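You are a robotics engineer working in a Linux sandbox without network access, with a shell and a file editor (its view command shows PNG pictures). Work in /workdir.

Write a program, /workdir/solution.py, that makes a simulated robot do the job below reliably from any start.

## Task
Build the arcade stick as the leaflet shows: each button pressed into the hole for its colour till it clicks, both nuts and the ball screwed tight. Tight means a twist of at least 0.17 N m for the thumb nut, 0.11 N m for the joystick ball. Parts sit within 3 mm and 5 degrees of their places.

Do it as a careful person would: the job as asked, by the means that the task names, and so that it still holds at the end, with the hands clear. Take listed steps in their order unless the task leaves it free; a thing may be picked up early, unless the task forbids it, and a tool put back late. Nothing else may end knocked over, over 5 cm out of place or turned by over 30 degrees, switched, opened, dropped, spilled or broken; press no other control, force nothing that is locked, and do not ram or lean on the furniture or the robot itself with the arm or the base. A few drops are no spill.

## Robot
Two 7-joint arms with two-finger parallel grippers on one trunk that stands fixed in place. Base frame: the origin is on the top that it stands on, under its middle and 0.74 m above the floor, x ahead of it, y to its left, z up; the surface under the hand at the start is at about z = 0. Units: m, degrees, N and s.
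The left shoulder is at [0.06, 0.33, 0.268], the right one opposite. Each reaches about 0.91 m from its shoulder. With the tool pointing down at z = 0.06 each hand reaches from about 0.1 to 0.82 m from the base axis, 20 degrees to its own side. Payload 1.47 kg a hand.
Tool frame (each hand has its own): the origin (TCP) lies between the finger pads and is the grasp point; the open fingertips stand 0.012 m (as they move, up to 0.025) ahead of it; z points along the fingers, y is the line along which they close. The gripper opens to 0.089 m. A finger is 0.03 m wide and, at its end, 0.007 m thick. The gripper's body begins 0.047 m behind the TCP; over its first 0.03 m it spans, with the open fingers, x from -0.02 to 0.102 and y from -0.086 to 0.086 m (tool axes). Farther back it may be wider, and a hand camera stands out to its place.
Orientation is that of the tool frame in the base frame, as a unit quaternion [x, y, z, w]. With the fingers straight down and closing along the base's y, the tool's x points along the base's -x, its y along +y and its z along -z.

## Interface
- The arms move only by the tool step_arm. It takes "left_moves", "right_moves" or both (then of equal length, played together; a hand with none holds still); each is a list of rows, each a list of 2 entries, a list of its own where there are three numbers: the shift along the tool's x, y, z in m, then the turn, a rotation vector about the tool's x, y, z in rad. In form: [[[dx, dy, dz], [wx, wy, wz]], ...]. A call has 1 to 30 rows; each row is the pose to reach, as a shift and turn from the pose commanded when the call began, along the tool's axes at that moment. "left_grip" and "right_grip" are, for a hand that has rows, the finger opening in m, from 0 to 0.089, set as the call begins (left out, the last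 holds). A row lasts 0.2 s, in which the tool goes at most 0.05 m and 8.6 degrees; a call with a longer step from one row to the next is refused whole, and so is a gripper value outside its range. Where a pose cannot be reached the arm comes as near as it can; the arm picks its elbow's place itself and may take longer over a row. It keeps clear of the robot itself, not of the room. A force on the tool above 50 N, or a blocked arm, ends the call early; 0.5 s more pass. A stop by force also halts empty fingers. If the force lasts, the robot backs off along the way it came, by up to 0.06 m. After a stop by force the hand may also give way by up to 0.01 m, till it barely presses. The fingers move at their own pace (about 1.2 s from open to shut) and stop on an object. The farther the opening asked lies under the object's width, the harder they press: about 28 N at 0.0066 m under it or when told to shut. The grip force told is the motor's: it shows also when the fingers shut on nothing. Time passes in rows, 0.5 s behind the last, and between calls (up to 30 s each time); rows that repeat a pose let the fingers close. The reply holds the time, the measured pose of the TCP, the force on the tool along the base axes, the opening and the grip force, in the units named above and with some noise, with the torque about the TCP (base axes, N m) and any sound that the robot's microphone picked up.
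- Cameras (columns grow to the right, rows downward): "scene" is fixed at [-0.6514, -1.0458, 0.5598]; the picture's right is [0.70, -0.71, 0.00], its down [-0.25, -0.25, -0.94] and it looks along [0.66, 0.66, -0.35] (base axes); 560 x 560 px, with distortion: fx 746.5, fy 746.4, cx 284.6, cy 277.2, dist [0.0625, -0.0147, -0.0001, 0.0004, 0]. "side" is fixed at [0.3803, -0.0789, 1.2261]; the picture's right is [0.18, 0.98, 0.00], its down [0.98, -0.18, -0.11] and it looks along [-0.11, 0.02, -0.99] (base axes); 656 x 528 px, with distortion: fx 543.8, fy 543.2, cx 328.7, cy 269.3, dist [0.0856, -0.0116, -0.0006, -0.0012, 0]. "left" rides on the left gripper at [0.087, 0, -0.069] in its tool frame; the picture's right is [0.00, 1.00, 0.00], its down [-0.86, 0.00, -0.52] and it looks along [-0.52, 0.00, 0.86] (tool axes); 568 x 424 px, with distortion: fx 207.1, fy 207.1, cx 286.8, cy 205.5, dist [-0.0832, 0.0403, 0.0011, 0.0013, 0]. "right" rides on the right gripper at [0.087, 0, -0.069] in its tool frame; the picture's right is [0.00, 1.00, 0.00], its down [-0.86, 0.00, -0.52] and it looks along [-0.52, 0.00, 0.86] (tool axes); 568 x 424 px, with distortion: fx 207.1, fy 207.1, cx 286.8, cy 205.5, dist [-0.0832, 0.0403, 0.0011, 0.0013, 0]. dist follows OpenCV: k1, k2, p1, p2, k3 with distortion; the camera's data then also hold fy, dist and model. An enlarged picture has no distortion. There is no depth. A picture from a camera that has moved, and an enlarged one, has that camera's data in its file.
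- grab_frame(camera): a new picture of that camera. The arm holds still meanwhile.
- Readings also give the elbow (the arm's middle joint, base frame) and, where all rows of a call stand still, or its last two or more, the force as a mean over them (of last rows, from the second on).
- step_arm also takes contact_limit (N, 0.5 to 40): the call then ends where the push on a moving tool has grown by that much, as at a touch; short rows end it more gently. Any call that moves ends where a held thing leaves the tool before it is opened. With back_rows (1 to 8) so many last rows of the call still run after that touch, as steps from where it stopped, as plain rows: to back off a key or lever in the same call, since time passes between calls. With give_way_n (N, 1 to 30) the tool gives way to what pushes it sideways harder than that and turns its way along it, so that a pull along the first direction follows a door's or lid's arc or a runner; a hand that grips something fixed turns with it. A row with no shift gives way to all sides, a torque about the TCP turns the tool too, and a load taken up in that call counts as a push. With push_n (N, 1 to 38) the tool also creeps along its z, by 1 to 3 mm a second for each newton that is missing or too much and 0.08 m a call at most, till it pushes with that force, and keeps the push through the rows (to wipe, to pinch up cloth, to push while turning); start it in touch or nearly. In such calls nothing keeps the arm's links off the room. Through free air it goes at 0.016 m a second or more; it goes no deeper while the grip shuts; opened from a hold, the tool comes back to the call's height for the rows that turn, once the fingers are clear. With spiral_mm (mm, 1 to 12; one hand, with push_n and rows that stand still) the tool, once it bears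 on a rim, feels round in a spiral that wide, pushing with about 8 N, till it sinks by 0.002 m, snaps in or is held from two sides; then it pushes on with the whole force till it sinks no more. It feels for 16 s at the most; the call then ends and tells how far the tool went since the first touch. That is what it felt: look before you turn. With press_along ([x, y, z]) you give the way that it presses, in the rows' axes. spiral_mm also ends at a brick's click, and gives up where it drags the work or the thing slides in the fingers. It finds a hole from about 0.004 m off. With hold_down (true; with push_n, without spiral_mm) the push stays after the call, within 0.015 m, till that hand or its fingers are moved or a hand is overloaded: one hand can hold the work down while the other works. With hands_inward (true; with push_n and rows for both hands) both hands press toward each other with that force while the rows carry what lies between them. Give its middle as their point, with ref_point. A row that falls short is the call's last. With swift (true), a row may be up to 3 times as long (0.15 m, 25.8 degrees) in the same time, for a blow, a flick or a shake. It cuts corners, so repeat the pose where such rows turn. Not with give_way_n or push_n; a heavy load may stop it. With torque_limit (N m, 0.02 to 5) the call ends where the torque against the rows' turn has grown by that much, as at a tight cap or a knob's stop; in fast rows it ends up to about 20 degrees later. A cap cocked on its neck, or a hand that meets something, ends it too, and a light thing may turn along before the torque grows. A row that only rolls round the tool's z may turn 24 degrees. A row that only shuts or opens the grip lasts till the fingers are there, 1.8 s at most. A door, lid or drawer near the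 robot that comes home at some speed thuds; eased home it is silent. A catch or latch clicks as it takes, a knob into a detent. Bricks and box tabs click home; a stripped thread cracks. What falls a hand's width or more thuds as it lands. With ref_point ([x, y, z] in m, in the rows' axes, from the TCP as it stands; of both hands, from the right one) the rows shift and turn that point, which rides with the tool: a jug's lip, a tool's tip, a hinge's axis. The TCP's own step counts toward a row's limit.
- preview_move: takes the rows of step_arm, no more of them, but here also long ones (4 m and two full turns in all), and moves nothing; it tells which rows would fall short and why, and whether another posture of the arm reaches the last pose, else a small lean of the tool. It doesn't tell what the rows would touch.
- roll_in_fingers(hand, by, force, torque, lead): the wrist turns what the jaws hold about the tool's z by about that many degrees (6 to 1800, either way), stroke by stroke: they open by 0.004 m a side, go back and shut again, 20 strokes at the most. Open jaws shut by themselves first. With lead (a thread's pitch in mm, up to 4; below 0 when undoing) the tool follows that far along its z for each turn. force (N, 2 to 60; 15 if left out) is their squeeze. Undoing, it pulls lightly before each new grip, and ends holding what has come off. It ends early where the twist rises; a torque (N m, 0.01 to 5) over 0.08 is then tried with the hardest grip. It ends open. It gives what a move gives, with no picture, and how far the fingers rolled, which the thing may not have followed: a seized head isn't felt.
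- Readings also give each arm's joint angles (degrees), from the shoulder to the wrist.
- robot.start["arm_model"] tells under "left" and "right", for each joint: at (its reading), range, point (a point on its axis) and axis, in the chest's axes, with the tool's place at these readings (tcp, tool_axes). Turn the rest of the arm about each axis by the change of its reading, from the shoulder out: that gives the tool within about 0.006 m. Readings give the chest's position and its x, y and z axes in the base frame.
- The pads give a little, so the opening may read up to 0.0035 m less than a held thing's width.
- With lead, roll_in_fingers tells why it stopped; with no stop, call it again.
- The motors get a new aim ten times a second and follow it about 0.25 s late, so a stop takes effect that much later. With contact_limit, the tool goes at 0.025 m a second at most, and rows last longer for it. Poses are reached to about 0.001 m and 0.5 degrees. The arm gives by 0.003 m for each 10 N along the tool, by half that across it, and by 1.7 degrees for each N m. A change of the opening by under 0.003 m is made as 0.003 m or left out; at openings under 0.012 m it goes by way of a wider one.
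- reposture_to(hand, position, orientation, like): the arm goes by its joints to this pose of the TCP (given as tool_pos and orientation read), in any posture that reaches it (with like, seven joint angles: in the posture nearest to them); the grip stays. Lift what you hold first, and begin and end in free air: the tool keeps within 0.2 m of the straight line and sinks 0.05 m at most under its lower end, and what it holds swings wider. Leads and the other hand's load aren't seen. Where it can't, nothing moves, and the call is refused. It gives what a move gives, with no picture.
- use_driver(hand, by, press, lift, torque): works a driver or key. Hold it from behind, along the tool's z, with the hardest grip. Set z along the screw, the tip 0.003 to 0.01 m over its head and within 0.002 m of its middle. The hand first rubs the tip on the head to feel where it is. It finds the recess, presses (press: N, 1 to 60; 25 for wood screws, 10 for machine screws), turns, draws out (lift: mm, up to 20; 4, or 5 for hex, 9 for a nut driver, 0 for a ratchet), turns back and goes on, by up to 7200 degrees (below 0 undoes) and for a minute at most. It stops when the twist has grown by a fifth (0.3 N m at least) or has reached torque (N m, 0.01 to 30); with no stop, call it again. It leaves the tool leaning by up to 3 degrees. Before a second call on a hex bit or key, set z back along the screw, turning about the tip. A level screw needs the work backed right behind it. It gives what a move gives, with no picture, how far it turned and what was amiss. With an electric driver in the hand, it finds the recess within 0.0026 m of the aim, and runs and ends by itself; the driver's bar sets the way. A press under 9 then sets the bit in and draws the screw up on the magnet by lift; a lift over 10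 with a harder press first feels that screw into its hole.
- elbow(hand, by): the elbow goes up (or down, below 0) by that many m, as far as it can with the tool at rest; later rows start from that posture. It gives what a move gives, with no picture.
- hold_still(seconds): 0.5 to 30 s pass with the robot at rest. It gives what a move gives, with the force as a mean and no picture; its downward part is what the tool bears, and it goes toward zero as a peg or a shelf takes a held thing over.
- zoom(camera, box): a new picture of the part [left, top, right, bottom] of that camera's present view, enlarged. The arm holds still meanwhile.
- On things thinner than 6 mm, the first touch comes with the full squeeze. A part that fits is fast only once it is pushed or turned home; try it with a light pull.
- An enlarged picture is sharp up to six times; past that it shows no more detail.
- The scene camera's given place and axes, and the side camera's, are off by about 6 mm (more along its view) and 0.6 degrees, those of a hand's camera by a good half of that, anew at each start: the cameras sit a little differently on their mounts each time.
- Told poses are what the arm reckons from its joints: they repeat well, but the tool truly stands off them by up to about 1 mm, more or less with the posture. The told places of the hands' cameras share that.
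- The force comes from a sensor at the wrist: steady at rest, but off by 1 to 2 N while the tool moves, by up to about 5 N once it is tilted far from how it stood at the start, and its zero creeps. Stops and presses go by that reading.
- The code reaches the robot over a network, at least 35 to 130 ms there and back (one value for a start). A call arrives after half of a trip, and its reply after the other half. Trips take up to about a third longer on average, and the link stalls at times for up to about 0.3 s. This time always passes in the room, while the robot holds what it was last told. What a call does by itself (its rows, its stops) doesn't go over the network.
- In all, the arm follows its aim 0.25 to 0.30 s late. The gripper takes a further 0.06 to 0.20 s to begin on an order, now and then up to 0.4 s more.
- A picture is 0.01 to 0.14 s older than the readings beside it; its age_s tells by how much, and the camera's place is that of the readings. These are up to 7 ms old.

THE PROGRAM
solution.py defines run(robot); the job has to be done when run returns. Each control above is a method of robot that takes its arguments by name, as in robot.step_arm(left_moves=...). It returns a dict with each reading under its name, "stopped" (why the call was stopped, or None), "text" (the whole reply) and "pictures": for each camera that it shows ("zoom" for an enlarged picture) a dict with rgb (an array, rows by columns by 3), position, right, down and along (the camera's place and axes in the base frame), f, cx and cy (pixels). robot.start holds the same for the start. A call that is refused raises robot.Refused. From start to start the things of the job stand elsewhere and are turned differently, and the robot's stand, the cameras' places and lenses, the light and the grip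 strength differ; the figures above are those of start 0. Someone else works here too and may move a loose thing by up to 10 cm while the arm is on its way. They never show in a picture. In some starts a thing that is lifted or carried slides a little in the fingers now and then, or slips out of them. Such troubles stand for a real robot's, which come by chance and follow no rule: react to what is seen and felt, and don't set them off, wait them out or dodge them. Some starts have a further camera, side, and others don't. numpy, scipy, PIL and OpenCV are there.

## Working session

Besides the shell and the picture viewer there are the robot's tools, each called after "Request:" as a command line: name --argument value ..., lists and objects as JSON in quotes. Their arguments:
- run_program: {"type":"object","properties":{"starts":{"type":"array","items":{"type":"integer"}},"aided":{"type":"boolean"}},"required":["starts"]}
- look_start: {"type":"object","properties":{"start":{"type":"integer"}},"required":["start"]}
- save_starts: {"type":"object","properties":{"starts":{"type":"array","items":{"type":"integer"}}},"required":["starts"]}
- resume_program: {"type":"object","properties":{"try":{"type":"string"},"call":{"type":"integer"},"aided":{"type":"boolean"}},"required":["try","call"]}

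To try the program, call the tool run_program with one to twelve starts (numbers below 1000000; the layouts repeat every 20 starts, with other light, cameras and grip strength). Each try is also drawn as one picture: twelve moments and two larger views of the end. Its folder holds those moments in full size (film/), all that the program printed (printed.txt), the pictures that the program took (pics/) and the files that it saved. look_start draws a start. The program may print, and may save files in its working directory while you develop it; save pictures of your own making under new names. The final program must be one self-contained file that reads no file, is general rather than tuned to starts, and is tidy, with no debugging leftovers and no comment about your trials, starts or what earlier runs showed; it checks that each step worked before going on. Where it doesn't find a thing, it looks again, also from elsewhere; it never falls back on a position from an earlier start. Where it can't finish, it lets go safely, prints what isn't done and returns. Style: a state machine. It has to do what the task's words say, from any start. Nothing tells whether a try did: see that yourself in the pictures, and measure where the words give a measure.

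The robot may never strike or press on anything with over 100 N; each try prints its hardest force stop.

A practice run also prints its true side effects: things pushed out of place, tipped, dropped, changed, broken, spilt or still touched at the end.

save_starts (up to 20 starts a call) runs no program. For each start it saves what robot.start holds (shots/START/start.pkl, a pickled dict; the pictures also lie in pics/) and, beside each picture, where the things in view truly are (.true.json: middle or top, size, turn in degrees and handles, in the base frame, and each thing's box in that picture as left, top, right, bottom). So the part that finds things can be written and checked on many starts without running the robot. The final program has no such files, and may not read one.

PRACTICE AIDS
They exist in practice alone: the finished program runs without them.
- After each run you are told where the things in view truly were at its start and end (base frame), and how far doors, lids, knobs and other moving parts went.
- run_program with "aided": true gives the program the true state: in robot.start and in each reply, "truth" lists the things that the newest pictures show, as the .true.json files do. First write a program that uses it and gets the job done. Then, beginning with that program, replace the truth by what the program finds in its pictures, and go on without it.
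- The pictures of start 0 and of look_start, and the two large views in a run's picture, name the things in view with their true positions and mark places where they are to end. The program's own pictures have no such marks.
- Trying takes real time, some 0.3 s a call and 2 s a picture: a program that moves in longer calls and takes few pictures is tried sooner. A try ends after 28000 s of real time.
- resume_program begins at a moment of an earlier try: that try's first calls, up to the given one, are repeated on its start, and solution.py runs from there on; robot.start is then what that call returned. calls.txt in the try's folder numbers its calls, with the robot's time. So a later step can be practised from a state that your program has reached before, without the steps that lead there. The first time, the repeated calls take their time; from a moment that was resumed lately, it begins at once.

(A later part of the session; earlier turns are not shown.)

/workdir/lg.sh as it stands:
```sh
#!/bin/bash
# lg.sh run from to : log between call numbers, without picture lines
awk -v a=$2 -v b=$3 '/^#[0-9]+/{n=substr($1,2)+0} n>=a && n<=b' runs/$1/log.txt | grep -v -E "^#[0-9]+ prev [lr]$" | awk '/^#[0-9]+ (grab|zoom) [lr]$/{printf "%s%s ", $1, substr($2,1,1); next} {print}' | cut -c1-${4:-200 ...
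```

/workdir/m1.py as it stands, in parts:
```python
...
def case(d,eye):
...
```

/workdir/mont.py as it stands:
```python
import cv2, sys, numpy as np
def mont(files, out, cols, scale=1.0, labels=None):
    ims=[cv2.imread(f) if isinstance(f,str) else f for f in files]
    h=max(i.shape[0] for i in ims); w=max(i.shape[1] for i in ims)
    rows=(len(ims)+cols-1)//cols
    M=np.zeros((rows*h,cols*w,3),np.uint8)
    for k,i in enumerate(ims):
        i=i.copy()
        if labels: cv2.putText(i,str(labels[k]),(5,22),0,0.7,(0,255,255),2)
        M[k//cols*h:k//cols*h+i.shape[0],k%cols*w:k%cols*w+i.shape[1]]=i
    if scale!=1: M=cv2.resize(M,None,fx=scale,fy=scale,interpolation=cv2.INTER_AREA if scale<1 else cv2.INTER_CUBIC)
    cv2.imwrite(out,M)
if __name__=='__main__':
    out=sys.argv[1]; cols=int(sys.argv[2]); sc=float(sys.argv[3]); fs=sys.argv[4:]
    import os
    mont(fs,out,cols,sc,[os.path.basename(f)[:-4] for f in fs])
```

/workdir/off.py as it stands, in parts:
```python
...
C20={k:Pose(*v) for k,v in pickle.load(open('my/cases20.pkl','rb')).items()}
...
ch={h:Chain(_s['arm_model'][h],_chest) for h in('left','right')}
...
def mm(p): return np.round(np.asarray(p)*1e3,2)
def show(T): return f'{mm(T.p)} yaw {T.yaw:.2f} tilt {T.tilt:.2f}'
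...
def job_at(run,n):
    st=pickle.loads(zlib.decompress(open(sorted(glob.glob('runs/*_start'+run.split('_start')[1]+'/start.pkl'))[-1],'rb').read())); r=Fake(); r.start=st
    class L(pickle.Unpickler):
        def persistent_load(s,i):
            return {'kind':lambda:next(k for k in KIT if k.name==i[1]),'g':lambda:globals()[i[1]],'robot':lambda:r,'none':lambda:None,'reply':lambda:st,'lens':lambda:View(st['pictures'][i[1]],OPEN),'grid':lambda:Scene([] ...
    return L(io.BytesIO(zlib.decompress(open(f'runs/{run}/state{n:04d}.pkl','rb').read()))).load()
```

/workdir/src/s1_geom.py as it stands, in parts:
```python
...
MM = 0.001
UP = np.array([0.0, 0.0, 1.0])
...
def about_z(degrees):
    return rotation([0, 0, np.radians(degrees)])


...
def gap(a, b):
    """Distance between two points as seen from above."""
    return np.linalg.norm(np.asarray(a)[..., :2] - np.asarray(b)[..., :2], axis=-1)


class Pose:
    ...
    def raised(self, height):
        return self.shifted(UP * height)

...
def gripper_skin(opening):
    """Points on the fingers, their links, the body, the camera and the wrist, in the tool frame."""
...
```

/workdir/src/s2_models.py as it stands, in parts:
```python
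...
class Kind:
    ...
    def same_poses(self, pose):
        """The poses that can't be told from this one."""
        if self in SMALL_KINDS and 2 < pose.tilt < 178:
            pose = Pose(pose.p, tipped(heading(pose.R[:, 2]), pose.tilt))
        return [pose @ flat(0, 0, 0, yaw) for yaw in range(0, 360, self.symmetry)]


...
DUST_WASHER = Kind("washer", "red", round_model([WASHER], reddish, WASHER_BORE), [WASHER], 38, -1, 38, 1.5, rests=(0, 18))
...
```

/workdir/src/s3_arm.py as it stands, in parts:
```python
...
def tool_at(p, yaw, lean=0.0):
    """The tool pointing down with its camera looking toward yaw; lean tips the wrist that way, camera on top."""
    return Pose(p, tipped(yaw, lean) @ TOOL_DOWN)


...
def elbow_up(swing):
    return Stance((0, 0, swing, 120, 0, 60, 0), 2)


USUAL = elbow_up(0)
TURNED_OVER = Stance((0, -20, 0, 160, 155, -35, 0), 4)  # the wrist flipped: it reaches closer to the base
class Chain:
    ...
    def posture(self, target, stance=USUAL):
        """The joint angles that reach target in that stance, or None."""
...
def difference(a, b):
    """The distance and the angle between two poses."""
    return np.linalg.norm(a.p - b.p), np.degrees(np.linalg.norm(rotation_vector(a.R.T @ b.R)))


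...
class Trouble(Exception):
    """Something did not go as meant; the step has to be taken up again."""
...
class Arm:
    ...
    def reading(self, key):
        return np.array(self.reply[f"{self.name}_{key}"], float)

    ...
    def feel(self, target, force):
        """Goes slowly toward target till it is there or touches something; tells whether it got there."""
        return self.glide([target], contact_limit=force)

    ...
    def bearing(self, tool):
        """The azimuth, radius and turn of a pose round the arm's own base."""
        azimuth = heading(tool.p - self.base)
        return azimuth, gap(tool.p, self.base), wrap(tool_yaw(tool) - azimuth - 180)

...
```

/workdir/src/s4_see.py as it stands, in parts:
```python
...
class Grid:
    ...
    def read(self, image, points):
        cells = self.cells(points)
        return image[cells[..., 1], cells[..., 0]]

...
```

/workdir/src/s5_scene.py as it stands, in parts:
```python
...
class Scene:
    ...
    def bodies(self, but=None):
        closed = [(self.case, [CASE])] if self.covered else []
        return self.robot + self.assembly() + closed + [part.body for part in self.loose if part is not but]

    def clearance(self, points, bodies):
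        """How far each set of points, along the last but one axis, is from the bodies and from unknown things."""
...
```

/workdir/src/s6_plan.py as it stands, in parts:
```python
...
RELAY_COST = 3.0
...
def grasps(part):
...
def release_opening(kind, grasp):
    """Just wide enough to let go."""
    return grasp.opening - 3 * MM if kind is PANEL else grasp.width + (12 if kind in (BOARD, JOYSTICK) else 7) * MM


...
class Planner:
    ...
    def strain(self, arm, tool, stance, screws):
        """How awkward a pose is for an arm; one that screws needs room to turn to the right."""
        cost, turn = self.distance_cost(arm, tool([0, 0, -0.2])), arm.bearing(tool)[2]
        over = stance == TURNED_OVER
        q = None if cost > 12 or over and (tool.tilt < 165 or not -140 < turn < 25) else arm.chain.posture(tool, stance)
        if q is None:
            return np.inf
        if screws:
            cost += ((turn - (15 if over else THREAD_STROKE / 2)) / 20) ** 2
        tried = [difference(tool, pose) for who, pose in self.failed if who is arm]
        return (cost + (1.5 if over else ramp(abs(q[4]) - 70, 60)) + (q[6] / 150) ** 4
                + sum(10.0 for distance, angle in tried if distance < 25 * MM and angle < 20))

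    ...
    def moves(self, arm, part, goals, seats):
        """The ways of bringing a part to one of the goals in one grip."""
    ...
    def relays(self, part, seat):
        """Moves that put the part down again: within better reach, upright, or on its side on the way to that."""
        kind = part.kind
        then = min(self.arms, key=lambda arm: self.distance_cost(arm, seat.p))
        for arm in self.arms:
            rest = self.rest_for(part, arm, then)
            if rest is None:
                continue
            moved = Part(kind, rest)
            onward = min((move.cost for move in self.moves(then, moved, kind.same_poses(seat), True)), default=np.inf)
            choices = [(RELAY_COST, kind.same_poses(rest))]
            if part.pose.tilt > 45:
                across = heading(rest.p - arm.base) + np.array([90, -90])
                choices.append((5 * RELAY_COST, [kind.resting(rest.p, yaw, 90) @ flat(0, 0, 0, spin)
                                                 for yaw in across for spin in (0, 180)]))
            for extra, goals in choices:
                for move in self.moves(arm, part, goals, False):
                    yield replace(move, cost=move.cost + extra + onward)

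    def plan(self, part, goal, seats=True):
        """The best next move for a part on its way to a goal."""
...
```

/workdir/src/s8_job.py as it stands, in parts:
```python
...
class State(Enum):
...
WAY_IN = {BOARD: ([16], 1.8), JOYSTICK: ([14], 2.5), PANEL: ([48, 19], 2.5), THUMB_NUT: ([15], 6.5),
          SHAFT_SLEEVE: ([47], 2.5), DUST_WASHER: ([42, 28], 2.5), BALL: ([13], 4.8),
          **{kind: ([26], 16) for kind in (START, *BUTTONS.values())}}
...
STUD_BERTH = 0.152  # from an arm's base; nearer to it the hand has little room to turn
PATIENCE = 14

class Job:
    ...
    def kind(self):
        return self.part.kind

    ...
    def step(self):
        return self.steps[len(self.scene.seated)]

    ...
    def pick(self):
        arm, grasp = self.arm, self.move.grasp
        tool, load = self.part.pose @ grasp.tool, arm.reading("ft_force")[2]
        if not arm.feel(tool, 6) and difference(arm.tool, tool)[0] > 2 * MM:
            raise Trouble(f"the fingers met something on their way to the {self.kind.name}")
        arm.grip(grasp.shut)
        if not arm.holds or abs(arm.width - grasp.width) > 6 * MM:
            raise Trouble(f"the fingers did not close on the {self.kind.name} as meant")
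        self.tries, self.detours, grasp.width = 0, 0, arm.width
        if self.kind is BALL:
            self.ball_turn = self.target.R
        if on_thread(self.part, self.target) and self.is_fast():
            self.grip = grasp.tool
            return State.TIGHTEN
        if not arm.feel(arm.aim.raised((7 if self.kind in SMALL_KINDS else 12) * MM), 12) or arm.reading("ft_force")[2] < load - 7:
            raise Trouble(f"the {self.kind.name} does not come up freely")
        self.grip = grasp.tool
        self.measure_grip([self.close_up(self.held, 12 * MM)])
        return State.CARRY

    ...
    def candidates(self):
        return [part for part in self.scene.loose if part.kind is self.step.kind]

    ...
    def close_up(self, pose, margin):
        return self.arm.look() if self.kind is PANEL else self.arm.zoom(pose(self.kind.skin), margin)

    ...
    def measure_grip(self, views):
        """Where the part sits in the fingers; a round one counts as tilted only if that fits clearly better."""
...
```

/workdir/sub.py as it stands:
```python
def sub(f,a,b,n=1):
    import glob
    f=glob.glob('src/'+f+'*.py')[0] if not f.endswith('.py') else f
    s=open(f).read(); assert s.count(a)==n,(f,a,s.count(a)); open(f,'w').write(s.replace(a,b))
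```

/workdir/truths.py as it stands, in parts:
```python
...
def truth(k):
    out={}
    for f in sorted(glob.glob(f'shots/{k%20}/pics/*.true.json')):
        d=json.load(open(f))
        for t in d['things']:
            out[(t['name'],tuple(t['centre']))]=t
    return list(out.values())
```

```bash
cd /workdir && cat truths.py; cat > t13.py <<'E'
exec(open('off.py').read())
B={'L':np.array([.06,.33,0]),'R':np.array([.06,-.33,0])}
for k in range(20):
    T=truth(k)
    w=[t for t in T if 'washer' in t['name']] if isinstance(T,list) else None
    if k==0: print(type(T), w)
    if not w: print(k,'none'); continue
    p=np.array(w[0]['centre']); s=C20[k](np.array([-.085,-.008,.05]))
    print(k,'washer',mm(p),'seat',mm(s),{h:(round(gap(p,b),2),round(gap(s,b),2)) for h,b in B.items()})
E
python3 t13.py; ./lg.sh 057_start163 1040 1130 220 | grep -v "fit measure_case" | tail -60
```

```text
import json,glob,numpy as np
def truth(k):
    out={}
    for f in sorted(glob.glob(f'shots/{k%20}/pics/*.true.json')):
        d=json.load(open(f))
        for t in d['things']:
            out[(t['name'],tuple(t['centre']))]=t
    return list(out.values())
<class 'list'> [{'name': 'dust washer', 'centre': [0.454, -0.425, 0.019], 'size': [0.038, 0.038, 0.002], 'yaw': -90.0, 'tilt': 0, 'foot_top_z': [0.018, 0.021], 'box': [171, 384, 189, 402]}]
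0 washer [ 454. -425.   19.] seat [292.  35.  50.] {'L': (np.float64(0.85), np.float64(0.38)), 'R': (np.float64(0.41), np.float64(0.43))}
1 washer [ 404. -175.   19.] seat [242. 285.  50.] {'L': (np.float64(0.61), np.float64(0.19)), 'R': (np.float64(0.38), np.float64(0.64))}
2 washer [ 450. -153.   19.] seat [292. 335.  50.] {'L': (np.float64(0.62), np.float64(0.23)), 'R': (np.float64(0.43), np.float64(0.7))}
3 washer [ 404. -175.   19.] seat [242. 285.  50.] {'L': (np.float64(0.61), np.float64(0.19)), 'R': (np.float64(0.38), np.float64(0.64))}
4 washer [ 424. -115.   19.] seat [292. 335.  50.] {'L': (np.float64(0.57), np.float64(0.23)), 'R': (np.float64(0.42), np.float64(0.7))}
5 washer [ 404. -475.   19.] seat [242. -15.  50.] {'L': (np.float64(0.88), np.float64(0.39)), 'R': (np.float64(0.37), np.float64(0.36))}
6 washer [ 404. -175.   19.] seat [242. 285.  50.] {'L': (np.float64(0.61), np.float64(0.19)), 'R': (np.float64(0.38), np.float64(0.64))}
7 washer [ 449. -382.   19.] seat [292. 135.  50.] {'L': (np.float64(0.81), np.float64(0.3)), 'R': (np.float64(0.39), np.float64(0.52))}
8 washer [ 439. -174.   19.] seat [292. 235.  50.] {'L': (np.float64(0.63), np.float64(0.25)), 'R': (np.float64(0.41), np.float64(0.61))}
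9 washer [ 431. -589.   19.] seat [ 292. -165.   50.] {'L': (np.float64(0.99), np.float64(0.55)), 'R': (np.float64(0.45), np.float64(0.28))}
10 washer [ 382. -167.   19.] seat [242. 285.  50.] {'L': (np.float64(0.59), np.float64(0.19)), 'R': (np.float64(0.36), np.float64(0.64))}
11 washer [ 408. -541.   19.] seat [ 242. -115.   50.] {'L': (np.float64(0.94), np.float64(0.48)), 'R': (np.float64(0.41), np.float64(0.28))}
12 washer [ 454. -275.   19.] seat [292. 185.  50.] {'L': (np.float64(0.72), np.float64(0.27)), 'R': (np.float64(0.4), np.float64(0.56))}
13 washer [ 454. -225.   19.] seat [292. 235.  50.] {'L': (np.float64(0.68), np.float64(0.25)), 'R': (np.float64(0.41), np.float64(0.61))}
14 washer [ 473. -124.   19.] seat [292. 335.  50.] {'L': (np.float64(0.61), np.float64(0.23)), 'R': (np.float64(0.46), np.float64(0.7))}
15 washer [ 454. -125.   19.] seat [292. 335.  50.] {'L': (np.float64(0.6), np.float64(0.23)), 'R': (np.float64(0.44), np.float64(0.7))}
16 washer [ 454. -225.   19.] seat [292. 235.  50.] {'L': (np.float64(0.68), np.float64(0.25)), 'R': (np.float64(0.41), np.float64(0.61))}
17 washer [ 432. -232.   19.] seat [292. 235.  50.] {'L': (np.float64(0.67), np.float64(0.25)), 'R': (np.float64(0.38), np.float64(0.61))}
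18 washer [ 456. -253.   19.] seat [292. 235.  50.] {'L': (np.float64(0.7), np.float64(0.25)), 'R': (np.float64(0.4), np.float64(0.61))}
19 washer [ 454. -225.   19.] seat [292. 235.  50.] {'L': (np.float64(0.68), np.float64(0.25)), 'R': (np.float64(0.41), np.float64(0.61))}
```

```bash
cd /workdir && sed -n 1060,1150p runs/057_start163/log.txt | grep -v "fit measure_case" | grep -v "prev [lr]" | cut -c1-190
```

```text
>>  fit measure_grip washer [ 405.  -176.1   26.2] yaw -165.1 tilt 0.0 moved [-0.9  0.3  0.6] sup 0.92 n 60
>>  fit measure_grip washer [ 404.6 -176.2   25.8] yaw -165.1 tilt 0.5 moved [-0.4  0.3  0.2] sup 0.92 n 60
== CARRY after #741 
#743 1146s step r  p 269.5,-40.5,36.2 q 37,2,16,152,-2,25,-4 F -0,0,0 w 36.4/28 
== SET_DOWN after #743 
#744 1147s step r lim=4 p 269.5,-39.9,24.5 q 37,5,16,152,-3,23,-2 F -0,0,1 w 36.4/27 stopped in row 1 (right hand): TOUCH
#745 1148s step r grip=0.0434 p 269.7,-41.1,24.6 q 37,5,16,152,-3,23,-3 F -0,0,0 w 43.0/0 
#746 1150s step r  p 269.6,-39.9,70.2 q 37,-4,17,152,2,32,-7 F -0,0,0 w 43.0/0 
== SEARCH after #746 
#748 1152s step r  p 269.4,-40.5,200.2 q 38,-21,15,142,6,58,-10 F -0,0,-0 w 43.0/0 
#749 1153s repo r  p 270.4,-39.1,200.0 q 53,-20,2,142,0,58,-0 F -0,0,0 w 43.0/0 
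#750 grab r
#751 zoom r
>>  add washer [269.4 -41.2  -0.6] yaw 0.0 tilt 0.0
#752 zoom r
== CHOOSE after #752 
== APPROACH after #752 washer left cost 8.0 seats True stance 0/155 from [269.4 -41.2  -0.6] yaw -15.0 tilt 0.0 to [237.9 286.4  49.6] yaw 29.2 tilt 0.0
#753 1159s repo r  p 219.6,-674.3,330.7 q -66,-19,1,119,0,80,-0 F -0,1,0 w 43.0/0 
#754 1161s step l grip=0.058 p 263.6,651.4,330.2 q -57,-19,-0,120,0,80,0 F 0,0,0 w 58.1/0 
#755 1164s repo l  p 265.9,-36.2,200.3 q 57,-8,4,130,1,58,-135 F 0,0,0 w 58.1/0 
#757 1166s step l  p 269.2,-41.4,112.3 q 56,2,4,136,-0,43,-134 F -0,0,0 w 58.1/0 
== LOCATE after #757 
#758 grab l
#759 zoom l
>>  fit locate washer [269.9 -39.1  -0.4] yaw -15.0 tilt 0.0 moved [-0.1  2.1  0.2] sup 0.97 n 72
#760 1171s step l lim=8 p 269.8,-38.6,57.4 q 56,9,5,138,-1,33,-134 F -0,0,0 w 58.1/0 
#761 zoom l
>>  fit locate washer [269.7 -39.1   0.1] yaw -15.0 tilt 0.0 moved [-0.2 -0.1  0.5] sup 0.97 n 144
== PICK after #761 
#762 1173s step l lim=6 p 269.2,-39.5,23.0 q 59,14,1,138,-1,27,-134 F -0,0,0 w 58.1/0 
#763 1175s step l grip=0.0 p 269.7,-39.9,24.7 q 59,14,1,138,-1,28,-134 F 0,1,3 w 37.1/28 
#764 1176s step l lim=12 p 269.4,-39.6,30.0 q 59,13,2,138,-1,28,-134 F 0,0,0 w 37.1/28 
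#765 zoom l
>>  fit measure_grip washer [269.5 -39.5   5.4] yaw -15.1 tilt 0.0 moved [ 0.1  0.1 -1.5] sup 0.86 n 59
>>  fit measure_grip washer [269.8 -39.6   5.1] yaw -15.1 tilt 0.4 moved [ 0.4  0.1 -1.8] sup 0.88 n 61
== CARRY after #765 
#767 1182s step l  p 261.0,263.6,115.6 q 27,-50,-11,175,-11,55,-129 F 0,0,-0 w 37.1/28 
#768 1183s step l  p 237.6,286.5,116.1 q 22,-62,-12,179,-12,63,-129 F 0,0,-0 w 37.1/28 
== ALIGN after #768 
#769 1184s step l  p 237.6,286.4,116.1 q 22,-62,-12,179,-12,63,-129 F 0,1,0 w 37.1/28 
#770 grab l
#771 zoom l
>>  fit measure_grip washer [236.9 286.6  91.4] yaw 29.1 tilt 0.2 moved [-0.7  0.4 -0.1] sup 0.83 n 57
>>  fit measure_grip washer [237.4 287.   90.7] yaw 29.1 tilt 1.0 moved [-0.1  0.5 -0.8] sup 0.86 n 59
#772 1185s step l  p 238.3,286.6,114.0 q 22,-61,-12,179,-12,62,-129 F -0,0,0 w 37.1/28 
#773 1187s step l  p 238.1,286.3,102.3 q 22,-60,-12,181,-12,59,-129 F -0,0,0 w 37.1/28 
#774 grab l
#775 zoom l
>>  fit measure_grip washer [237.7 286.6  77.7] yaw 29.1 tilt 0.1 moved [ 0.3 -0.1  0.1] sup 0.82 n 54
>>  fit measure_grip washer [238.3 286.9  76.9] yaw 29.1 tilt 1.0 moved [ 1.  -0.1 -0.7] sup 0.85 n 56
#776 1188s step l  p 238.2,286.6,100.2 q 22,-59,-12,181,-12,59,-129 F 0,1,0 w 37.1/28 
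== LOWER after #776 
#777 1189s step l  p 238.3,286.4,101.4 q 22,-60,-12,181,-12,59,-129 F 0,0,-0 w 37.1/28 
#778 1190s step l  p 238.2,286.4,99.5 q 22,-59,-12,181,-12,58,-129 F 0,1,0 w 37.1/28 
#779 1192s step l  p 238.1,286.5,98.1 q 23,-59,-14,181,-14,58,-128 F 0,0,0 w 37.1/28 
#780 1193s step l  p 238.1,286.4,96.9 q 25,-60,-17,181,-17,58,-126 F 0,0,0 w 37.1/28 
#781 1194s step l  p 237.9,286.2,95.8 q 26,-60,-18,181,-19,58,-124 F -0,-0,0 w 14.0/28 
== INSERT after #781 
#782 1195s step l lim=5 p 238.1,286.3,95.8 q 28,-60,-22,181,-22,59,-122 F -1,0,0 w 14.0/28 stopped in row 1 (left hand): TOUCH
!! TROUBLE insert the washer has left the fingers
== RECOVER after #782 foot [ 0.2 -0.2 21.6]
#783 1197s step l grip=0.0441 p 238.1,286.3,95.8 q 28,-60,-21,181,-22,59,-122 F 0,0,0 w 44.1/0 
#784 1198s step l  p 237.4,286.6,140.4 q 30,-66,-18,175,-18,70,-122 F -0,0,0 w 44.1/0 
== SEARCH after #784 
#786 1200s step l  p 313.5,267.4,199.8 q 37,-45,-20,157,-16,67,-123 F 0,0,0 w 44.1/0 
#787 1203s repo l  p 312.6,268.2,200.3 q 13,-42,1,157,1,65,-0 F 0,0,0 w 44.1/0 
#788 grab l
#789 zoom l
>>  add washer [238.1 285.8  50.8] yaw 0.0 tilt 0.0
== CHOOSE after #789 
== CHOOSE after #789 
== APPROACH after #789 ball right cost 3.9 seats False stance 0/0 from [ 595.4 -148.8   -6.9] yaw 150.0 tilt 0.0 to [290. -40.   0.] yaw -90.8 tilt 0.0
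#790 1209s repo l  p 262.3,651.6,329.7 q -57,-19,-1,119,-0,80,0 F -0,0,0 w 44.1/0 
#791 1211s step r grip=0.054 p 220.2,-673.9,330.5 q -66,-19,1,120,0,80,-0 F -0,1,-0 w 54.2/0 
#792 1214s repo r  p 458.1,-195.9,200.0 q 17,-7,2,130,0,58,48 F 0,1,-0 w 54.2/0 
#794 1217s step r  p 595.3,-148.5,115.5 q 17,25,2,103,-1,52,49 F -0,1,-0 w 54.2/0 
== LOCATE after #794 
#795 grab r
#796 zoom r
#797 zoom r
>>  fit locate ball [ 595.4 -148.8   -6.9] yaw 150.0 tilt 0.0 moved [0. 0. 0.] sup 0.00 n 0
!! TROUBLE locate the ball is not where it was
== RECOVER after #797 
```

```bash
cd /workdir && ls runs/057_start163/state07*.pkl | tr '\n' ' '; cat > t14.py <<'E'
exec(open('off.py').read())
import sys
job=job_at(sys.argv[1],int(sys.argv[2]))
P=job.planner; sc=job.scene
print(job.arms[0].chain.limits)
part=job.candidates()[0]; seat=sc.case@job.step.pose
print(show(part.pose), show(seat))
for arm in job.arms:
    for m in P.moves(arm,part,part.kind.same_poses(seat),True):
        print(arm.name,m.grasp.stance.angles[4],round(m.cost,1),show(m.start),show(m.goal))
arm=job.arms[0]; g=next(grasps(part)); slim=replace(g,opening=release_opening(part.kind,g))
for pose in part.kind.same_poses(seat):
    tool=pose@g.tool
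    pts=tool(gripper_skin(slim.opening))[None]
    k,u=sc.clearance(pts,sc.bodies(but=part))
    q=arm.chain.posture(tool,USUAL)
    print(round(pose.yaw), 'turn',round(arm.bearing(tool)[2]),mm(k),mm(u),'col',mm(gap(pts,arm.base).min()),None if q is None else q.round(), round(P.strain(arm,tool,USUAL,False),1), round(P.strain(arm,tool,TURNED_OVER,False),1))
E
python3 t14.py 057_start163 752
```

```text
runs/057_start163/state0709.pkl runs/057_start163/state0713.pkl runs/057_start163/state0716.pkl runs/057_start163/state0720.pkl runs/057_start163/state0724.pkl runs/057_start163/state0737.pkl runs/057_start163/state0741.pkl runs/057_start163/state0746.pkl runs/057_start163/state0752.pkl runs/057_start163/state0761.pkl runs/057_start163/state0765.pkl runs/057_start163/state0768.pkl runs/057_start163/state0781.pkl runs/057_start163/state0782.pkl runs/057_start163/state0784.pkl runs/057_start163/state0789.pkl runs/057_start163/state0797.pkl runs/057_start163/state0798.pkl [[-167.  167.]
 [-108.  110.]
 [-167.  167.]
 [  -3.  181.]
 [-167.  167.]
 [ -87.  170.]
 [-167.  167.]]
[269.41 -41.17  -0.59] yaw 0.00 tilt 0.00 [237.89 286.39  49.64] yaw -90.83 tilt 0.00
left 155 8.0 [269.41 -41.17  -0.59] yaw -15.00 tilt 0.00 [237.89 286.39  49.64] yaw 29.17 tilt 0.00
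right 0 11.5 [269.41 -41.17  -0.59] yaw -165.00 tilt 0.00 [237.89 286.39  49.64] yaw -75.83 tilt 0.00
-91 turn 103 [-0.23] [71.71] col 116.35 None inf inf
-76 turn 118 [-0.23] [77.4] col 113.66 None inf inf
-61 turn 133 [-0.23] [85.33] col 91.12 None inf inf
-46 turn 148 [-0.23] [92.97] col 78.21 None inf inf
-31 turn 163 [-0.23] [85.33] col 74.44 None inf inf
-16 turn 178 [-0.23] [77.55] col 81.09 None inf inf
-1 turn -167 [-0.23] [71.71] col 76.31 None inf inf
14 turn -152 [-0.23] [69.55] col 75.97 None inf inf
29 turn -137 [-0.23] [64.07] col 86.38 None inf 2.1
44 turn -122 [-0.23] [64.07] col 107.16 None inf 2.2
59 turn -107 [-0.23] [64.07] col 117.31 None inf 2.3
74 turn -92 [-0.23] [68.39] col 116.36 None inf 2.5
89 turn -77 [-0.23] [71.71] col 116.35 None inf 2.7
104 turn -62 [-0.23] [77.4] col 120.61 None inf 3.1
119 turn -47 [-0.23] [85.33] col 124.55 None inf 3.6
134 turn -32 [-0.23] [92.97] col 128.44 None inf inf
149 turn -17 [-0.23] [85.33] col 132.96 None inf 3.5
164 turn -2 [-0.23] [77.55] col 135.58 None inf 3.0
179 turn 13 [-0.23] [71.71] col 133.21 None inf 2.7
-166 turn 28 [-0.23] [69.55] col 130.12 None inf inf
-151 turn 43 [-0.23] [64.07] col 125.78 None inf inf
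-136 turn 58 [-0.23] [64.07] col 121.06 None inf inf
-121 turn 73 [-0.23] [64.07] col 117.31 None inf inf
-106 turn 88 [-0.23] [68.39] col 116.36 None inf inf
```

```bash
cd /workdir && grep -n "== APPROACH" runs/057_start163/log.txt | tail -5 | cut -c1-200; python3 t14.py 057_start163 724 | head -12 | tail -5;  python3 t14.py 057_start163 737 | head -12 | tail -5; grep -h "== APPROACH.*washer" runs/0{49,57}_start*/log.txt | grep -v "#1[2-6].. washer" | cut -c1-170
```

```text
1038:== APPROACH after #724 washer right cost 11.0 seats False stance 0/0 from [ 402.4 -179.2   18.1] yaw -165.0 tilt 0.0 to [270. -40.   0.] yaw -120.8 tilt 0.0
1078:== APPROACH after #752 washer left cost 8.0 seats True stance 0/155 from [269.4 -41.2  -0.6] yaw -15.0 tilt 0.0 to [237.9 286.4  49.6] yaw 29.2 tilt 0.0
1138:== APPROACH after #789 ball right cost 3.9 seats False stance 0/0 from [ 595.4 -148.8   -6.9] yaw 150.0 tilt 0.0 to [290. -40.   0.] yaw -90.8 tilt 0.0
1178:== APPROACH after #817 ball right cost 3.9 seats False stance 0/0 from [ 589.8 -140.3   -0.7] yaw 180.0 tilt 0.0 to [290. -40.   0.] yaw -90.8 tilt 0.0
1226:== APPROACH after #850 ball left cost 0.8 seats True stance 0/0 from [288.8 -39.8  -0.8] yaw 134.2 tilt 0.0 to [237.4 286.7  77.5] yaw -120.8 tilt 0.0
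[ 402.37 -179.22   18.05] yaw 0.00 tilt 0.00 [237.89 286.39  49.64] yaw -90.83 tilt 0.00
right 0 11.5 [ 402.37 -179.22   18.05] yaw -165.00 tilt 0.00 [237.89 286.39  49.64] yaw -75.83 tilt 0.00
-91 turn 103 [-0.23] [71.71] col 116.35 None inf inf
-76 turn 118 [-0.23] [77.4] col 113.66 None inf inf
-61 turn 133 [-0.23] [85.33] col 91.12 None inf inf
 [-167.  167.]
 [  -3.  181.]
 [-167.  167.]
 [ -87.  170.]
 [-167.  167.]]
== APPROACH after #879 washer right cost 11.1 seats False stance 0/0 from [ 404.4 -177.    17.5] yaw 165.0 tilt 0.0 to [270. -40.   0.] yaw -165.0 tilt 0.0
== APPROACH after #896 washer right cost 11.1 seats False stance 0/0 from [ 400.4 -167.9   17.2] yaw -150.0 tilt 0.0 to [270. -40.   0.] yaw -165.0 tilt 0.0
== APPROACH after #924 washer left cost 8.1 seats True stance 0/155 from [269.9 -40.3  -1.1] yaw -15.0 tilt 0.0 to [235.5 288.1  50. ] yaw 30.0 tilt 0.0
== APPROACH after #952 washer left cost 11.1 seats True stance 0/155 from [249.2 261.8  50.6] yaw 75.0 tilt 0.0 to [235.6 288.1  50.1] yaw 30.0 tilt 0.0
== APPROACH after #838 washer right cost 4.3 seats True stance 0/0 from [ 403.9 -478.2   18.2] yaw 150.0 tilt 0.0 to [238.4 -17.7  50.4] yaw -120.8 tilt 0.0
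== APPROACH after #760 washer right cost 11.2 seats False stance 0/0 from [ 404.2 -176.5   18.3] yaw -165.0 tilt 0.0 to [270. -40.   0.] yaw -104.4 tilt 0.0
== APPROACH after #790 washer left cost 8.2 seats True stance 0/155 from [270.7 -40.9  -1. ] yaw -15.0 tilt 0.0 to [233.1 291.1  50.1] yaw 30.6 tilt 0.0
== APPROACH after #813 washer left cost 8.2 seats True stance 0/155 from [265.  -49.7  -1.2] yaw -15.0 tilt 0.0 to [233.1 291.1  50.1] yaw 30.6 tilt 0.0
== APPROACH after #825 washer right cost 4.3 seats True stance 0/0 from [ 431.2 -592.2   16.7] yaw 150.0 tilt 0.0 to [ 285.5 -167.1   50.3] yaw -136.7 tilt 0.0
== APPROACH after #825 washer right cost 4.3 seats True stance 0/0 from [ 409.3 -543.6   18.9] yaw 150.0 tilt 0.0 to [ 254.3 -119.2   50.2] yaw -134.5 tilt 0.0
== APPROACH after #705 washer left cost 5.7 seats True stance 0/0 from [ 474.2 -124.3   18.2] yaw 45.0 tilt 0.0 to [285.1 338.9  50.7] yaw 178.8 tilt 0.0
== APPROACH after #789 washer right cost 4.3 seats True stance 0/0 from [ 453.  -429.    18.3] yaw 165.0 tilt 0.0 to [287.2  32.   50.5] yaw -150.0 tilt 0.0
== APPROACH after #707 washer left cost 5.8 seats True stance 0/0 from [ 451.4 -154.7   18.9] yaw 120.0 tilt 0.0 to [289.  336.   50.9] yaw 179.4 tilt 0.0
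== APPROACH after #724 washer right cost 11.0 seats False stance 0/0 from [ 402.4 -179.2   18.1] yaw -165.0 tilt 0.0 to [270. -40.   0.] yaw -120.8 tilt 0.0
== APPROACH after #752 washer left cost 8.0 seats True stance 0/155 from [269.4 -41.2  -0.6] yaw -15.0 tilt 0.0 to [237.9 286.4  49.6] yaw 29.2 tilt 0.0
== APPROACH after #760 washer left cost 4.5 seats True stance 0/0 from [ 422.4 -117.7   17.7] yaw 135.0 tilt 0.0 to [289.3 335.1  50.8] yaw 179.1 tilt 0.0
== APPROACH after #806 washer right cost 4.3 seats True stance 0/0 from [ 447.3 -385.1   20. ] yaw 165.0 tilt 0.0 to [285.3 132.6  49.9] yaw -118.8 tilt 0.0
== APPROACH after #827 washer right cost 4.3 seats True stance 0/0 from [ 446.8 -383.1   18. ] yaw -165.0 tilt 0.0 to [285.3 132.6  49.9] yaw -118.8 tilt 0.0
== APPROACH after #846 washer right cost 4.3 seats True stance 0/0 from [ 446.6 -383.3   18.3] yaw 135.0 tilt 0.0 to [285.3 132.6  49.9] yaw -118.8 tilt 0.0
== APPROACH after #864 washer right cost 4.3 seats True stance 0/0 from [ 451.  -380.1   18. ] yaw -135.0 tilt 0.0 to [285.3 132.6  49.9] yaw -118.8 tilt 0.0
== APPROACH after #882 washer right cost 4.4 seats True stance 0/0 from [ 450.7 -379.7   18.5] yaw 105.0 tilt 0.0 to [285.3 132.6  49.9] yaw -118.8 tilt 0.0
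== APPROACH after #902 washer right cost 4.4 seats True stance 0/0 from [ 451.2 -379.8   18.3] yaw -105.0 tilt 0.0 to [285.3 132.6  49.9] yaw -118.8 tilt 0.0
== APPROACH after #921 washer right cost 4.5 seats True stance 0/0 from [ 450.9 -379.5   18.4] yaw 75.0 tilt 0.0 to [285.3 132.6  49.9] yaw -118.8 tilt 0.0
== APPROACH after #939 washer right cost 4.6 seats True stance 0/0 from [ 449.7 -379.8   18.1] yaw -75.0 tilt 0.0 to [285.3 132.6  49.9] yaw -118.8 tilt 0.0
== APPROACH after #957 washer right cost 4.8 seats True stance 0/0 from [ 451.9 -380.4   18.4] yaw 45.0 tilt 0.0 to [285.3 132.6  49.9] yaw -118.8 tilt 0.0
== APPROACH after #975 washer right cost 5.1 seats True stance 0/0 from [ 451.9 -380.2   18.3] yaw -45.0 tilt 0.0 to [285.3 132.6  49.9] yaw -118.8 tilt 0.0
== APPROACH after #994 washer right cost 5.6 seats True stance 0/0 from [ 452.1 -378.9   18.2] yaw 15.0 tilt 0.0 to [285.3 132.6  49.9] yaw -118.8 tilt 0.0
== APPROACH after #1013 washer right cost 14.3 seats True stance 0/0 from [ 454.4 -384.4   18.4] yaw 165.0 tilt 0.0 to [285.3 132.6  49.9] yaw -118.8 tilt 0.0
== APPROACH after #1034 washer right cost 14.3 seats True stance 0/0 from [ 454.  -385.8   18.3] yaw -165.0 tilt 0.0 to [285.3 132.6  49.9] yaw -118.8 tilt 0.0
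== APPROACH after #1053 washer right cost 14.3 seats True stance 0/0 from [ 454.1 -387.3   18.4] yaw 135.0 tilt 0.0 to [285.3 132.6  49.9] yaw -118.8 tilt 0.0
== APPROACH after #1073 washer right cost 14.3 seats True stance 0/0 from [ 456.  -385.7   18.2] yaw -135.0 tilt 0.0 to [285.3 132.6  49.9] yaw -118.8 tilt 0.0
== APPROACH after #783 washer right cost 5.4 seats True stance 0/0 from [ 438.  -176.3   18.4] yaw -150.0 tilt 0.0 to [290.7 234.5  50.5] yaw -104.7 tilt 0.0
== APPROACH after #824 washer right cost 11.2 seats False stance 0/0 from [ 381.7 -169.7   17.2] yaw -120.0 tilt 0.0 to [250. -40.   0.] yaw -121.5 tilt 0.0
== APPROACH after #851 washer left cost 8.1 seats True stance 0/155 from [249.7 -40.8  -0.9] yaw -15.0 tilt 0.0 to [233.7 291.4  50.1] yaw 28.5 tilt 0.0
== APPROACH after #871 washer left cost 8.1 seats True stance 0/155 from [245.9 -65.7  -0.9] yaw -15.0 tilt 0.0 to [233.7 291.4  50.1] yaw 28.5 tilt 0.0
== APPROACH after #903 washer left cost 13.1 seats True stance 0/155 from [205.9 338.9  50. ] yaw -165.0 tilt 0.0 to [233.7 291.4  50.2] yaw 28.5 tilt 0.0
== APPROACH after #924 washer left cost 8.9 seats True stance 0/155 from [348.3  93.7   0.1] yaw 165.0 tilt 0.0 to [233.7 291.4  50.2] yaw 28.5 tilt 0.0
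== APPROACH after #941 washer right cost 11.4 seats False stance 0/0 from [347.5  95.1  -1. ] yaw 180.0 tilt 0.0 to [250. -40.   0.] yaw -121.5 tilt 0.0
== APPROACH after #962 washer right cost 11.8 seats False stance 0/0 from [347.7  95.   -0.9] yaw -15.0 tilt 0.0 to [250. -40.   0.] yaw -121.5 tilt 0.0
== APPROACH after #982 washer left cost 12.4 seats False stance 0/0 from [347.9  95.   -0.8] yaw 0.0 tilt 0.0 to [410. 160.   0.] yaw 103.5 tilt 0.0
== APPROACH after #1000 washer right cost 14.1 seats False stance 0/0 from [347.7  95.1  -1.3] yaw 150.0 tilt 0.0 to [250. -40.   0.] yaw -121.5 tilt 0.0
== APPROACH after #1019 washer left cost 17.9 seats False stance 0/0 from [347.5  95.1  -1. ] yaw -165.0 tilt 0.0 to [410. 160.   0.] yaw 103.5 tilt 0.0
== APPROACH after #1035 washer right cost 18.0 seats False stance 0/0 from [347.6  95.1  -1.1] yaw 15.0 tilt 0.0 to [250. -40.   0.] yaw -121.5 tilt 0.0
== APPROACH after #1054 washer left cost 19.0 seats True stance 0/155 from [347.6  95.1  -1.1] yaw 165.0 tilt 0.0 to [233.7 291.4  50.2] yaw 28.5 tilt 0.0
== APPROACH after #1071 washer right cost 21.4 seats False stance 0/0 from [347.6  95.   -1. ] yaw 180.0 tilt 0.0 to [250. -40.   0.] yaw -121.5 tilt 0.0
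== APPROACH after #1091 washer right cost 21.9 seats False stance 0/0 from [347.5  95.1  -1. ] yaw -15.0 tilt 0.0 to [250. -40.   0.] yaw -121.5 tilt 0.0
== APPROACH after #1110 washer left cost 22.4 seats False stance 0/0 from [347.4  95.1  -1.1] yaw 0.0 tilt 0.0 to [410. 160.   0.] yaw 103.5 tilt 0.0
== APPROACH after #1128 washer right cost 24.4 seats False stance 0/0 from [347.3  95.   -0.7] yaw 150.0 tilt 0.0 to [250. -40.   0.] yaw -121.5 tilt 0.0
== APPROACH after #1153 washer left cost 8.3 seats True stance 0/155 from [249.7 -40.   -0.8] yaw 15.0 tilt 0.0 to [233.7 291.4  50.2] yaw 28.5 tilt 0.0Traceback (most recent call last):
  File "/workdir/t14.py", line 6, in <module>
    part=job.candidates()[0]; seat=sc.case@job.step.pose
         ~~~~~~~~~~~~~~~~^^^
IndexError: list index out of range
```

```bash
cd /workdir && cat > t15.py <<'E'
exec(open('off.py').read())
c=ch['left']; base=c.shoulder*[1,1,0]
for r in (.22,.2,.183,.17,.155):
  for z in (.074,.1):
    row=[]
    for sw in (0,30,45,60,80):
        t=tool_at(base+about_z(-15)[:,0]*r+UP*z, -15+180-90)
        q=c.posture(t,elbow_up(sw))
        row.append('   None' if q is None else str(q.round().astype(int)))
    print(r,z,*row)
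for sw in (0,30,45,60,80):
    t=tool_at(base+about_z(-55)[:,0]*.61+UP*.04, -55+180-90); print(sw,c.posture(t,elbow_up(sw)))
E
python3 t15.py; grep -n "LOWER" -A14 runs/057_start170/log.txt | tail -30 | cut -c1-150
```

```text
0.22 0.074 [ 15 -37   0 177   0  40 -90] [  -6  -41   30  176   28   44 -109] [ -18  -46   45  175   42   50 -118] [ -31  -58   60  173   56   62 -129]    None
0.22 0.1 [ 15 -43   0 175   0  48 -90] [  -9  -48   30  174   28   53 -110] [ -22  -55   45  173   42   60 -120] [ -37  -71   60  170   58   77 -134]    None
0.2 0.074 [ 15 -45   0 181   0  44 -90] [  -4  -48   30  180   30   49 -109] [ -16  -54   45  178   44   55 -119] [ -28  -67   60  176   59   69 -130]    None
0.2 0.1 [ 15 -51   0 179   0  53 -90] [  -7  -55   30  177   29   58 -111] [ -20  -63   45  176   44   66 -122] [ -36  -82   60  173   59   85 -135]    None
0.183 0.074    None    None    None [ -25  -75   60  179   60   76 -129]    None
0.183 0.1    None [  -6  -63   30  180   30   63 -111] [ -19  -71   45  178   45   72 -122] [ -35  -91   60  176   60   93 -136]    None
0.17 0.074    None    None    None    None    None
0.17 0.1    None    None [ -17  -78   45  180   45   78 -123] [ -35  -99   60  177   60  100 -138]    None
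0.155 0.074    None    None    None    None    None
0.155 0.1    None    None    None    None    None
0 [ 54.975042    39.8495762    0.          92.3264929    0.00266395  47.82302902 -89.99911597]
30 [ 31.1007269   44.40421254  30.          91.29117184 -26.52977606  51.54062427 -74.20870204]
45 [ 20.6854861   50.62407423  45.          90.07321859 -40.77153192  56.80622444 -66.62540218]
60 [ 12.35503825  60.04243612  60.          88.63416325 -55.8129196   65.08765168 -59.95377573]
80 [  5.96650886  77.33127559  80.          87.07709244 -76.66625433  80.90778059 -54.11366845]
252-#177 232s step l  p 245.1,199.1,86.0 q -112,37,105,165,3,52,-121 F -0,-1,-1 w 38.9/24 
253-#178 233s step l  p 245.1,199.1,84.1 q -111,37,105,165,4,52,-121 F -0,-1,-1 w 38.9/24 
254-#179 234s step l  p 245.1,198.8,82.8 q -111,37,104,165,4,51,-122 F -0,-1,-1 w 38.9/24 
255-#180 236s step l  p 245.2,198.8,82.8 q -111,37,104,165,4,51,-122 F -1,-1,-1 w 38.9/24 
256-#181 237s step l  p 245.0,198.6,81.1 q -110,36,104,165,4,51,-122 F -1,-1,-1 w 38.9/23 
257-#182 238s step l  p 244.9,199.4,80.0 q -110,36,103,165,3,51,-122 F -0,-1,-1 w 38.9/23 
258-#183 239s step l  p 244.7,199.6,79.3 q -110,36,103,165,3,51,-122 F 0,-1,-1 w 38.9/24 
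259-#184 240s step l lim=4 p 245.0,199.5,69.7 q -107,35,100,165,4,49,-123 F 0,-1,0 w 38.9/23 stopped in row 2 (left hand): TOUCH
260-== CHECK after #184 foot [-0.5 -0.1  0.6]
261-#185 242s step l grip=0.0549 p 244.9,199.5,69.6 q -107,35,100,165,4,49,-123 F -0,-1,0 w 54.8/0 
262-#186 244s step l  p 245.0,199.7,150.0 q -123,46,120,162,3,65,-112 F -0,-1,0 w 54.8/0 
263-#187 grab l
264->>  fit check panel [249.2 198.1  50.7] yaw -90.7 tilt 0.5 moved [ 0.5 -0.   0.5] sup 0.95 n 246
265-== CHOOSE after #187 
--
1726:== LOWER after #1178 
1727-#1179 1882s step l  p 234.3,291.4,101.7 q 28,-64,-23,181,-23,63,-123 F -0,-1,-0 w 35.2/29 
1728-#1180 1883s step l  p 234.3,291.3,99.8 q 30,-64,-25,181,-25,63,-121 F -0,-1,1 w 35.2/28 
1729-#1181 1884s step l  p 234.7,291.5,101.1 q 30,-64,-25,181,-25,63,-121 F -0,-1,-0 w 35.2/28 
1730-#1182 1886s step l  p 234.7,291.5,99.8 q 30,-64,-25,181,-26,63,-121 F -0,-1,0 w 35.2/28 
1731-#1183 1887s step l  p 235.0,291.4,99.8 q 30,-64,-25,181,-26,63,-121 F -0,-1,2 w 35.2/28 
1732-#1184 1888s step l  p 234.4,292.5,101.0 q 29,-64,-25,181,-26,64,-122 F -0,-1,0 w 35.2/28 
1733-#1185 1889s step l  p 234.6,292.6,99.9 q 29,-64,-25,181,-26,63,-122 F -0,-1,0 w 35.2/28 
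1734-#1186 1890s step l  p 234.9,292.7,99.9 q 30,-64,-27,181,-27,64,-120 F -1,-1,3 w 35.2/28 
1735-#1187 1892s step l  p 233.8,292.1,101.7 q 31,-65,-27,181,-27,64,-120 F -0,-1,-0 w 35.2/28 
1736-#1188 1893s step l  p 233.6,291.9,100.0 q 30,-65,-27,181,-27,64,-120 F -0,-1,1 w 35.2/28 
1737-#1189 1894s step l  p 233.4,290.9,101.2 q 31,-65,-26,181,-27,64,-120 F -0,-1,0 w 35.2/28 
1738-#1190 1895s step l  p 233.3,291.2,98.9 q 31,-65,-27,181,-27,64,-120 F -0,-1,0 w 35.2/28 
1739-#1191 1896s step l  p 233.4,291.1,98.0 q 31,-65,-28,181,-28,64,-119 F -0,-1,0 w 35.2/28 
1740-#1192 1898s step l  p 233.5,291.0,96.9 q 32,-65,-29,181,-30,64,-118 F -0,-1,0 w 35.2/28 
```

```bash
cd /workdir && cat > e1.py <<'E'
from sub import sub
sub('s8','''        tool, load = self.part.pose @ grasp.tool, arm.reading("ft_force")[2]
        if not arm.feel(tool, 6) and difference(arm.tool, tool)[0] > 2 * MM:
            raise Trouble(f"the fingers met something on their way to the {self.kind.name}")
        arm.grip(grasp.shut)
''','''        tool, load = self.part.pose @ grasp.tool, arm.reading("ft_force")[2]
        deeper = WASHER_DEEPER if self.kind is DUST_WASHER else 0.0
        if not arm.feel(tool.raised(-deeper), 6) and difference(arm.tool, tool)[0] > 2 * MM + deeper / 2:
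            raise Trouble(f"the fingers met something on their way to the {self.kind.name}")
        arm.grip(grasp.shut)
        grip = grasp.tool.raised(np.clip(arm.tool.p[2] - tool.p[2], -deeper, 0.0))
''')
sub('s8','''            self.grip = grasp.tool
            return State.TIGHTEN''','''            self.grip = grip
            return State.TIGHTEN''')
sub('s8','''        self.grip = grasp.tool
        self.measure_grip([self.close_up(self.held, 12 * MM)])''','''        self.grip = grip
        self.measure_grip([self.close_up(self.held, 12 * MM)])''')
sub('s8','DUST_WASHER: ([42, 28], 2.5)','DUST_WASHER: ([42, 28], 6.5)')
sub('s8','''PATIENCE = 14''','''WASHER_DEEPER = 3 * MM  # the fingertips reach past the thin washer, or else press on what it lies on
PATIENCE = 14''')
sub('s6','''        if q is None:
            return np.inf
        if screws:''','''        if q is None and stance == USUAL and not screws and gap(tool.p, arm.base) < 0.22:
            q, cost = arm.chain.posture(tool, elbow_up(60)), cost + 2 * RELAY_COST  # folded up tight, the arm swings its elbow out
        if q is None:
            return np.inf
        if screws:''')
sub('s6','''            choices = [(RELAY_COST, kind.same_poses(rest))]
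''','''            is_hard_to_retake = kind is DUST_WASHER
            choices = [(RELAY_COST * (4 if is_hard_to_retake else 1), kind.same_poses(rest))]
''')
E
python3 e1.py; cat > t16.py <<'E'
exec(open('off.py').read())
import sys
for a in sys.argv[1:]:
    run,n=a.split(':'); job=job_at(run,int(n))
    P=job.planner; sc=job.scene
    part=job.candidates()[0]; seat=sc.case@job.step.pose
    m=P.plan(part,seat); print(a,part.kind.name,m.arm.name,m.seats,m.grasp.stance.angles[4],round(m.cost,1),show(m.start),'->',show(m.goal))
E
python3 t16.py 057_start163:724 057_start170:824 057_start163:752; sed -n 395,445p runs/057_start167/log.txt | grep -v "prev [lr]" | cut -c1-200
```

```text
057_start163:724 washer right True 0 11.5 [ 402.37 -179.22   18.05] yaw -165.00 tilt 0.00 -> [237.89 286.39  49.64] yaw -75.83 tilt 0.00
057_start170:824 washer left True 0 11.6 [ 381.71 -169.74   17.2 ] yaw 120.00 tilt 0.00 -> [233.67 291.44  50.12] yaw -166.50 tilt 0.00
057_start163:752 washer left True 155 8.0 [269.41 -41.17  -0.59] yaw -15.00 tilt 0.00 -> [237.89 286.39  49.64] yaw 29.17 tilt 0.00
== PICK after #291 
#292 469s step r lim=6 p 265.1,-253.8,29.9 q 20,-23,-0,179,0,24,-25 F -0,-0,0 w 44.4/0 
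#293 471s step r grip=0.0 p 265.1,-253.8,29.9 q 20,-23,-0,179,0,24,-25 F -0,-0,0 w 24.8/28 
#294 472s step r lim=12 p 265.2,-253.4,37.4 q 20,-26,-0,179,0,27,-25 F -0,-0,-0 w 24.8/28 
#295 zoom r
>>  fit measure_grip thumb nut [ 265.7 -252.9    8.6] yaw -135.0 tilt 0.3 moved [-0.7  0.1  0.6] sup 0.98 n 65
>>  fit measure_grip thumb nut [ 265.2 -253.4    8.1] yaw -135.0 tilt 0.9 moved [-0.   0.1  0.1] sup 0.98 n 65
== CARRY after #295 
#297 477s step r  p 237.1,-73.0,93.9 q 58,-17,-3,159,-1,38,-79 F -0,-0,-0 w 24.8/28 
== ALIGN after #297 
#298 478s step r  p 237.2,-73.0,94.0 q 58,-17,-3,159,-1,38,-79 F -0,-0,-0 w 24.8/28 
#299 grab r
#300 zoom r
>>  fit measure_grip thumb nut [236.5 -72.3  65.3] yaw -44.2 tilt 0.4 moved [-0.3 -0.3  0.1] sup 0.98 n 65
>>  fit measure_grip thumb nut [236.9 -72.7  64.8] yaw -44.2 tilt 0.8 moved [ 0.2 -0.3 -0.4] sup 0.98 n 65
>>  fit measure_case panel [297.6  50.   51. ] yaw -88.7 tilt 0.0 moved [0.2 0.4 1. ] sup 0.91 n 247
#301 480s step r  p 238.5,-73.7,92.8 q 58,-17,-3,159,-2,37,-80 F 0,-0,-0 w 24.8/28 
== INSERT after #301 
#302 481s step r lim=5 p 239.1,-74.0,85.3 q 58,-16,-3,160,-1,36,-80 F -1,0,1 w 24.8/28 stopped in row 1 (right hand): TOUCH
== THREAD after #302 foot [-0.  -0.   5.6]
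#304 486s step r push_n=4 p 235.0,-71.0,85.0 q 33,-17,24,159,12,36,71 F -7,6,2 w 24.8/27 
#305 487s step r  p 235.2,-71.0,85.0 q 33,-17,24,159,12,36,71 F -7,5,2 w 24.8/28 
#306 488s step r lim=4 p 236.4,-72.1,84.9 q 33,-17,24,159,12,36,71 F 2,-2,0 w 24.8/27 stopped in row 2 (right hand): TOUCH
#307 489s step r lim=4 p 234.5,-72.2,84.8 q 33,-17,25,159,12,37,71 F -5,-1,1 w 24.8/28 stopped in row 2 (right hand): TOUCH
== TIGHTEN after #307 foot [-2.6 -1.4  5.1]
#308 491s step r grip=0.0348 p 234.4,-72.3,84.7 q 33,-17,25,160,12,36,71 F 0,0,0 w 34.8/0 
#310 494s step r  p 236.5,-72.2,84.8 q 56,-15,0,160,0,36,-81 F 0,-0,-0 w 34.8/0 
#311 zoom r
>>  fit centre_on thumb nut [235.1 -71.3  54.2] yaw -43.7 tilt 0.0 moved [-0.5 -0.2 -1.9] sup 0.32 n 21
!! TROUBLE tighten the thumb nut is not on its thread
== RECOVER after #311 
#312 495s step r grip=0.0388 p 236.5,-72.2,84.8 q 56,-15,0,160,0,36,-81 F -0,-0,-0 w 38.8/0 
#313 496s step r  p 236.3,-72.6,140.3 q 55,-24,0,156,0,48,-81 F -0,0,-0 w 38.8/0 
== SEARCH after #313 
#315 498s step r  p 235.9,-72.4,200.3 q 55,-30,0,150,0,60,-81 F -0,-0,-0 w 38.8/0 
#316 500s repo r  p 304.1,-240.9,200.1 q 19,-43,1,157,1,65,-1 F 0,0,-0 w 38.8/0 
#317 grab r
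#318 zoom r
#319 zoom r
#320 515s repo r  p 303.8,-240.9,199.6 q 20,-43,0,157,0,65,-120 F -0,-0,-0 w 38.8/0 
#321 grab r
#322 523s repo r  p 303.9,-241.2,199.3 q 19,-43,1,157,1,65,119 F 0,-0,-0 w 38.8/0 
#323 grab r
#324 zoom r
>>  add ball [ 644.5 -258.4   -1.3] yaw 0.0 tilt 0.0
#325 zoom r
#326 533s repo r  p 386.4,-177.7,329.8 q 25,-41,0,143,0,56,-0 F 0,-0,-0 w 38.8/0 
```

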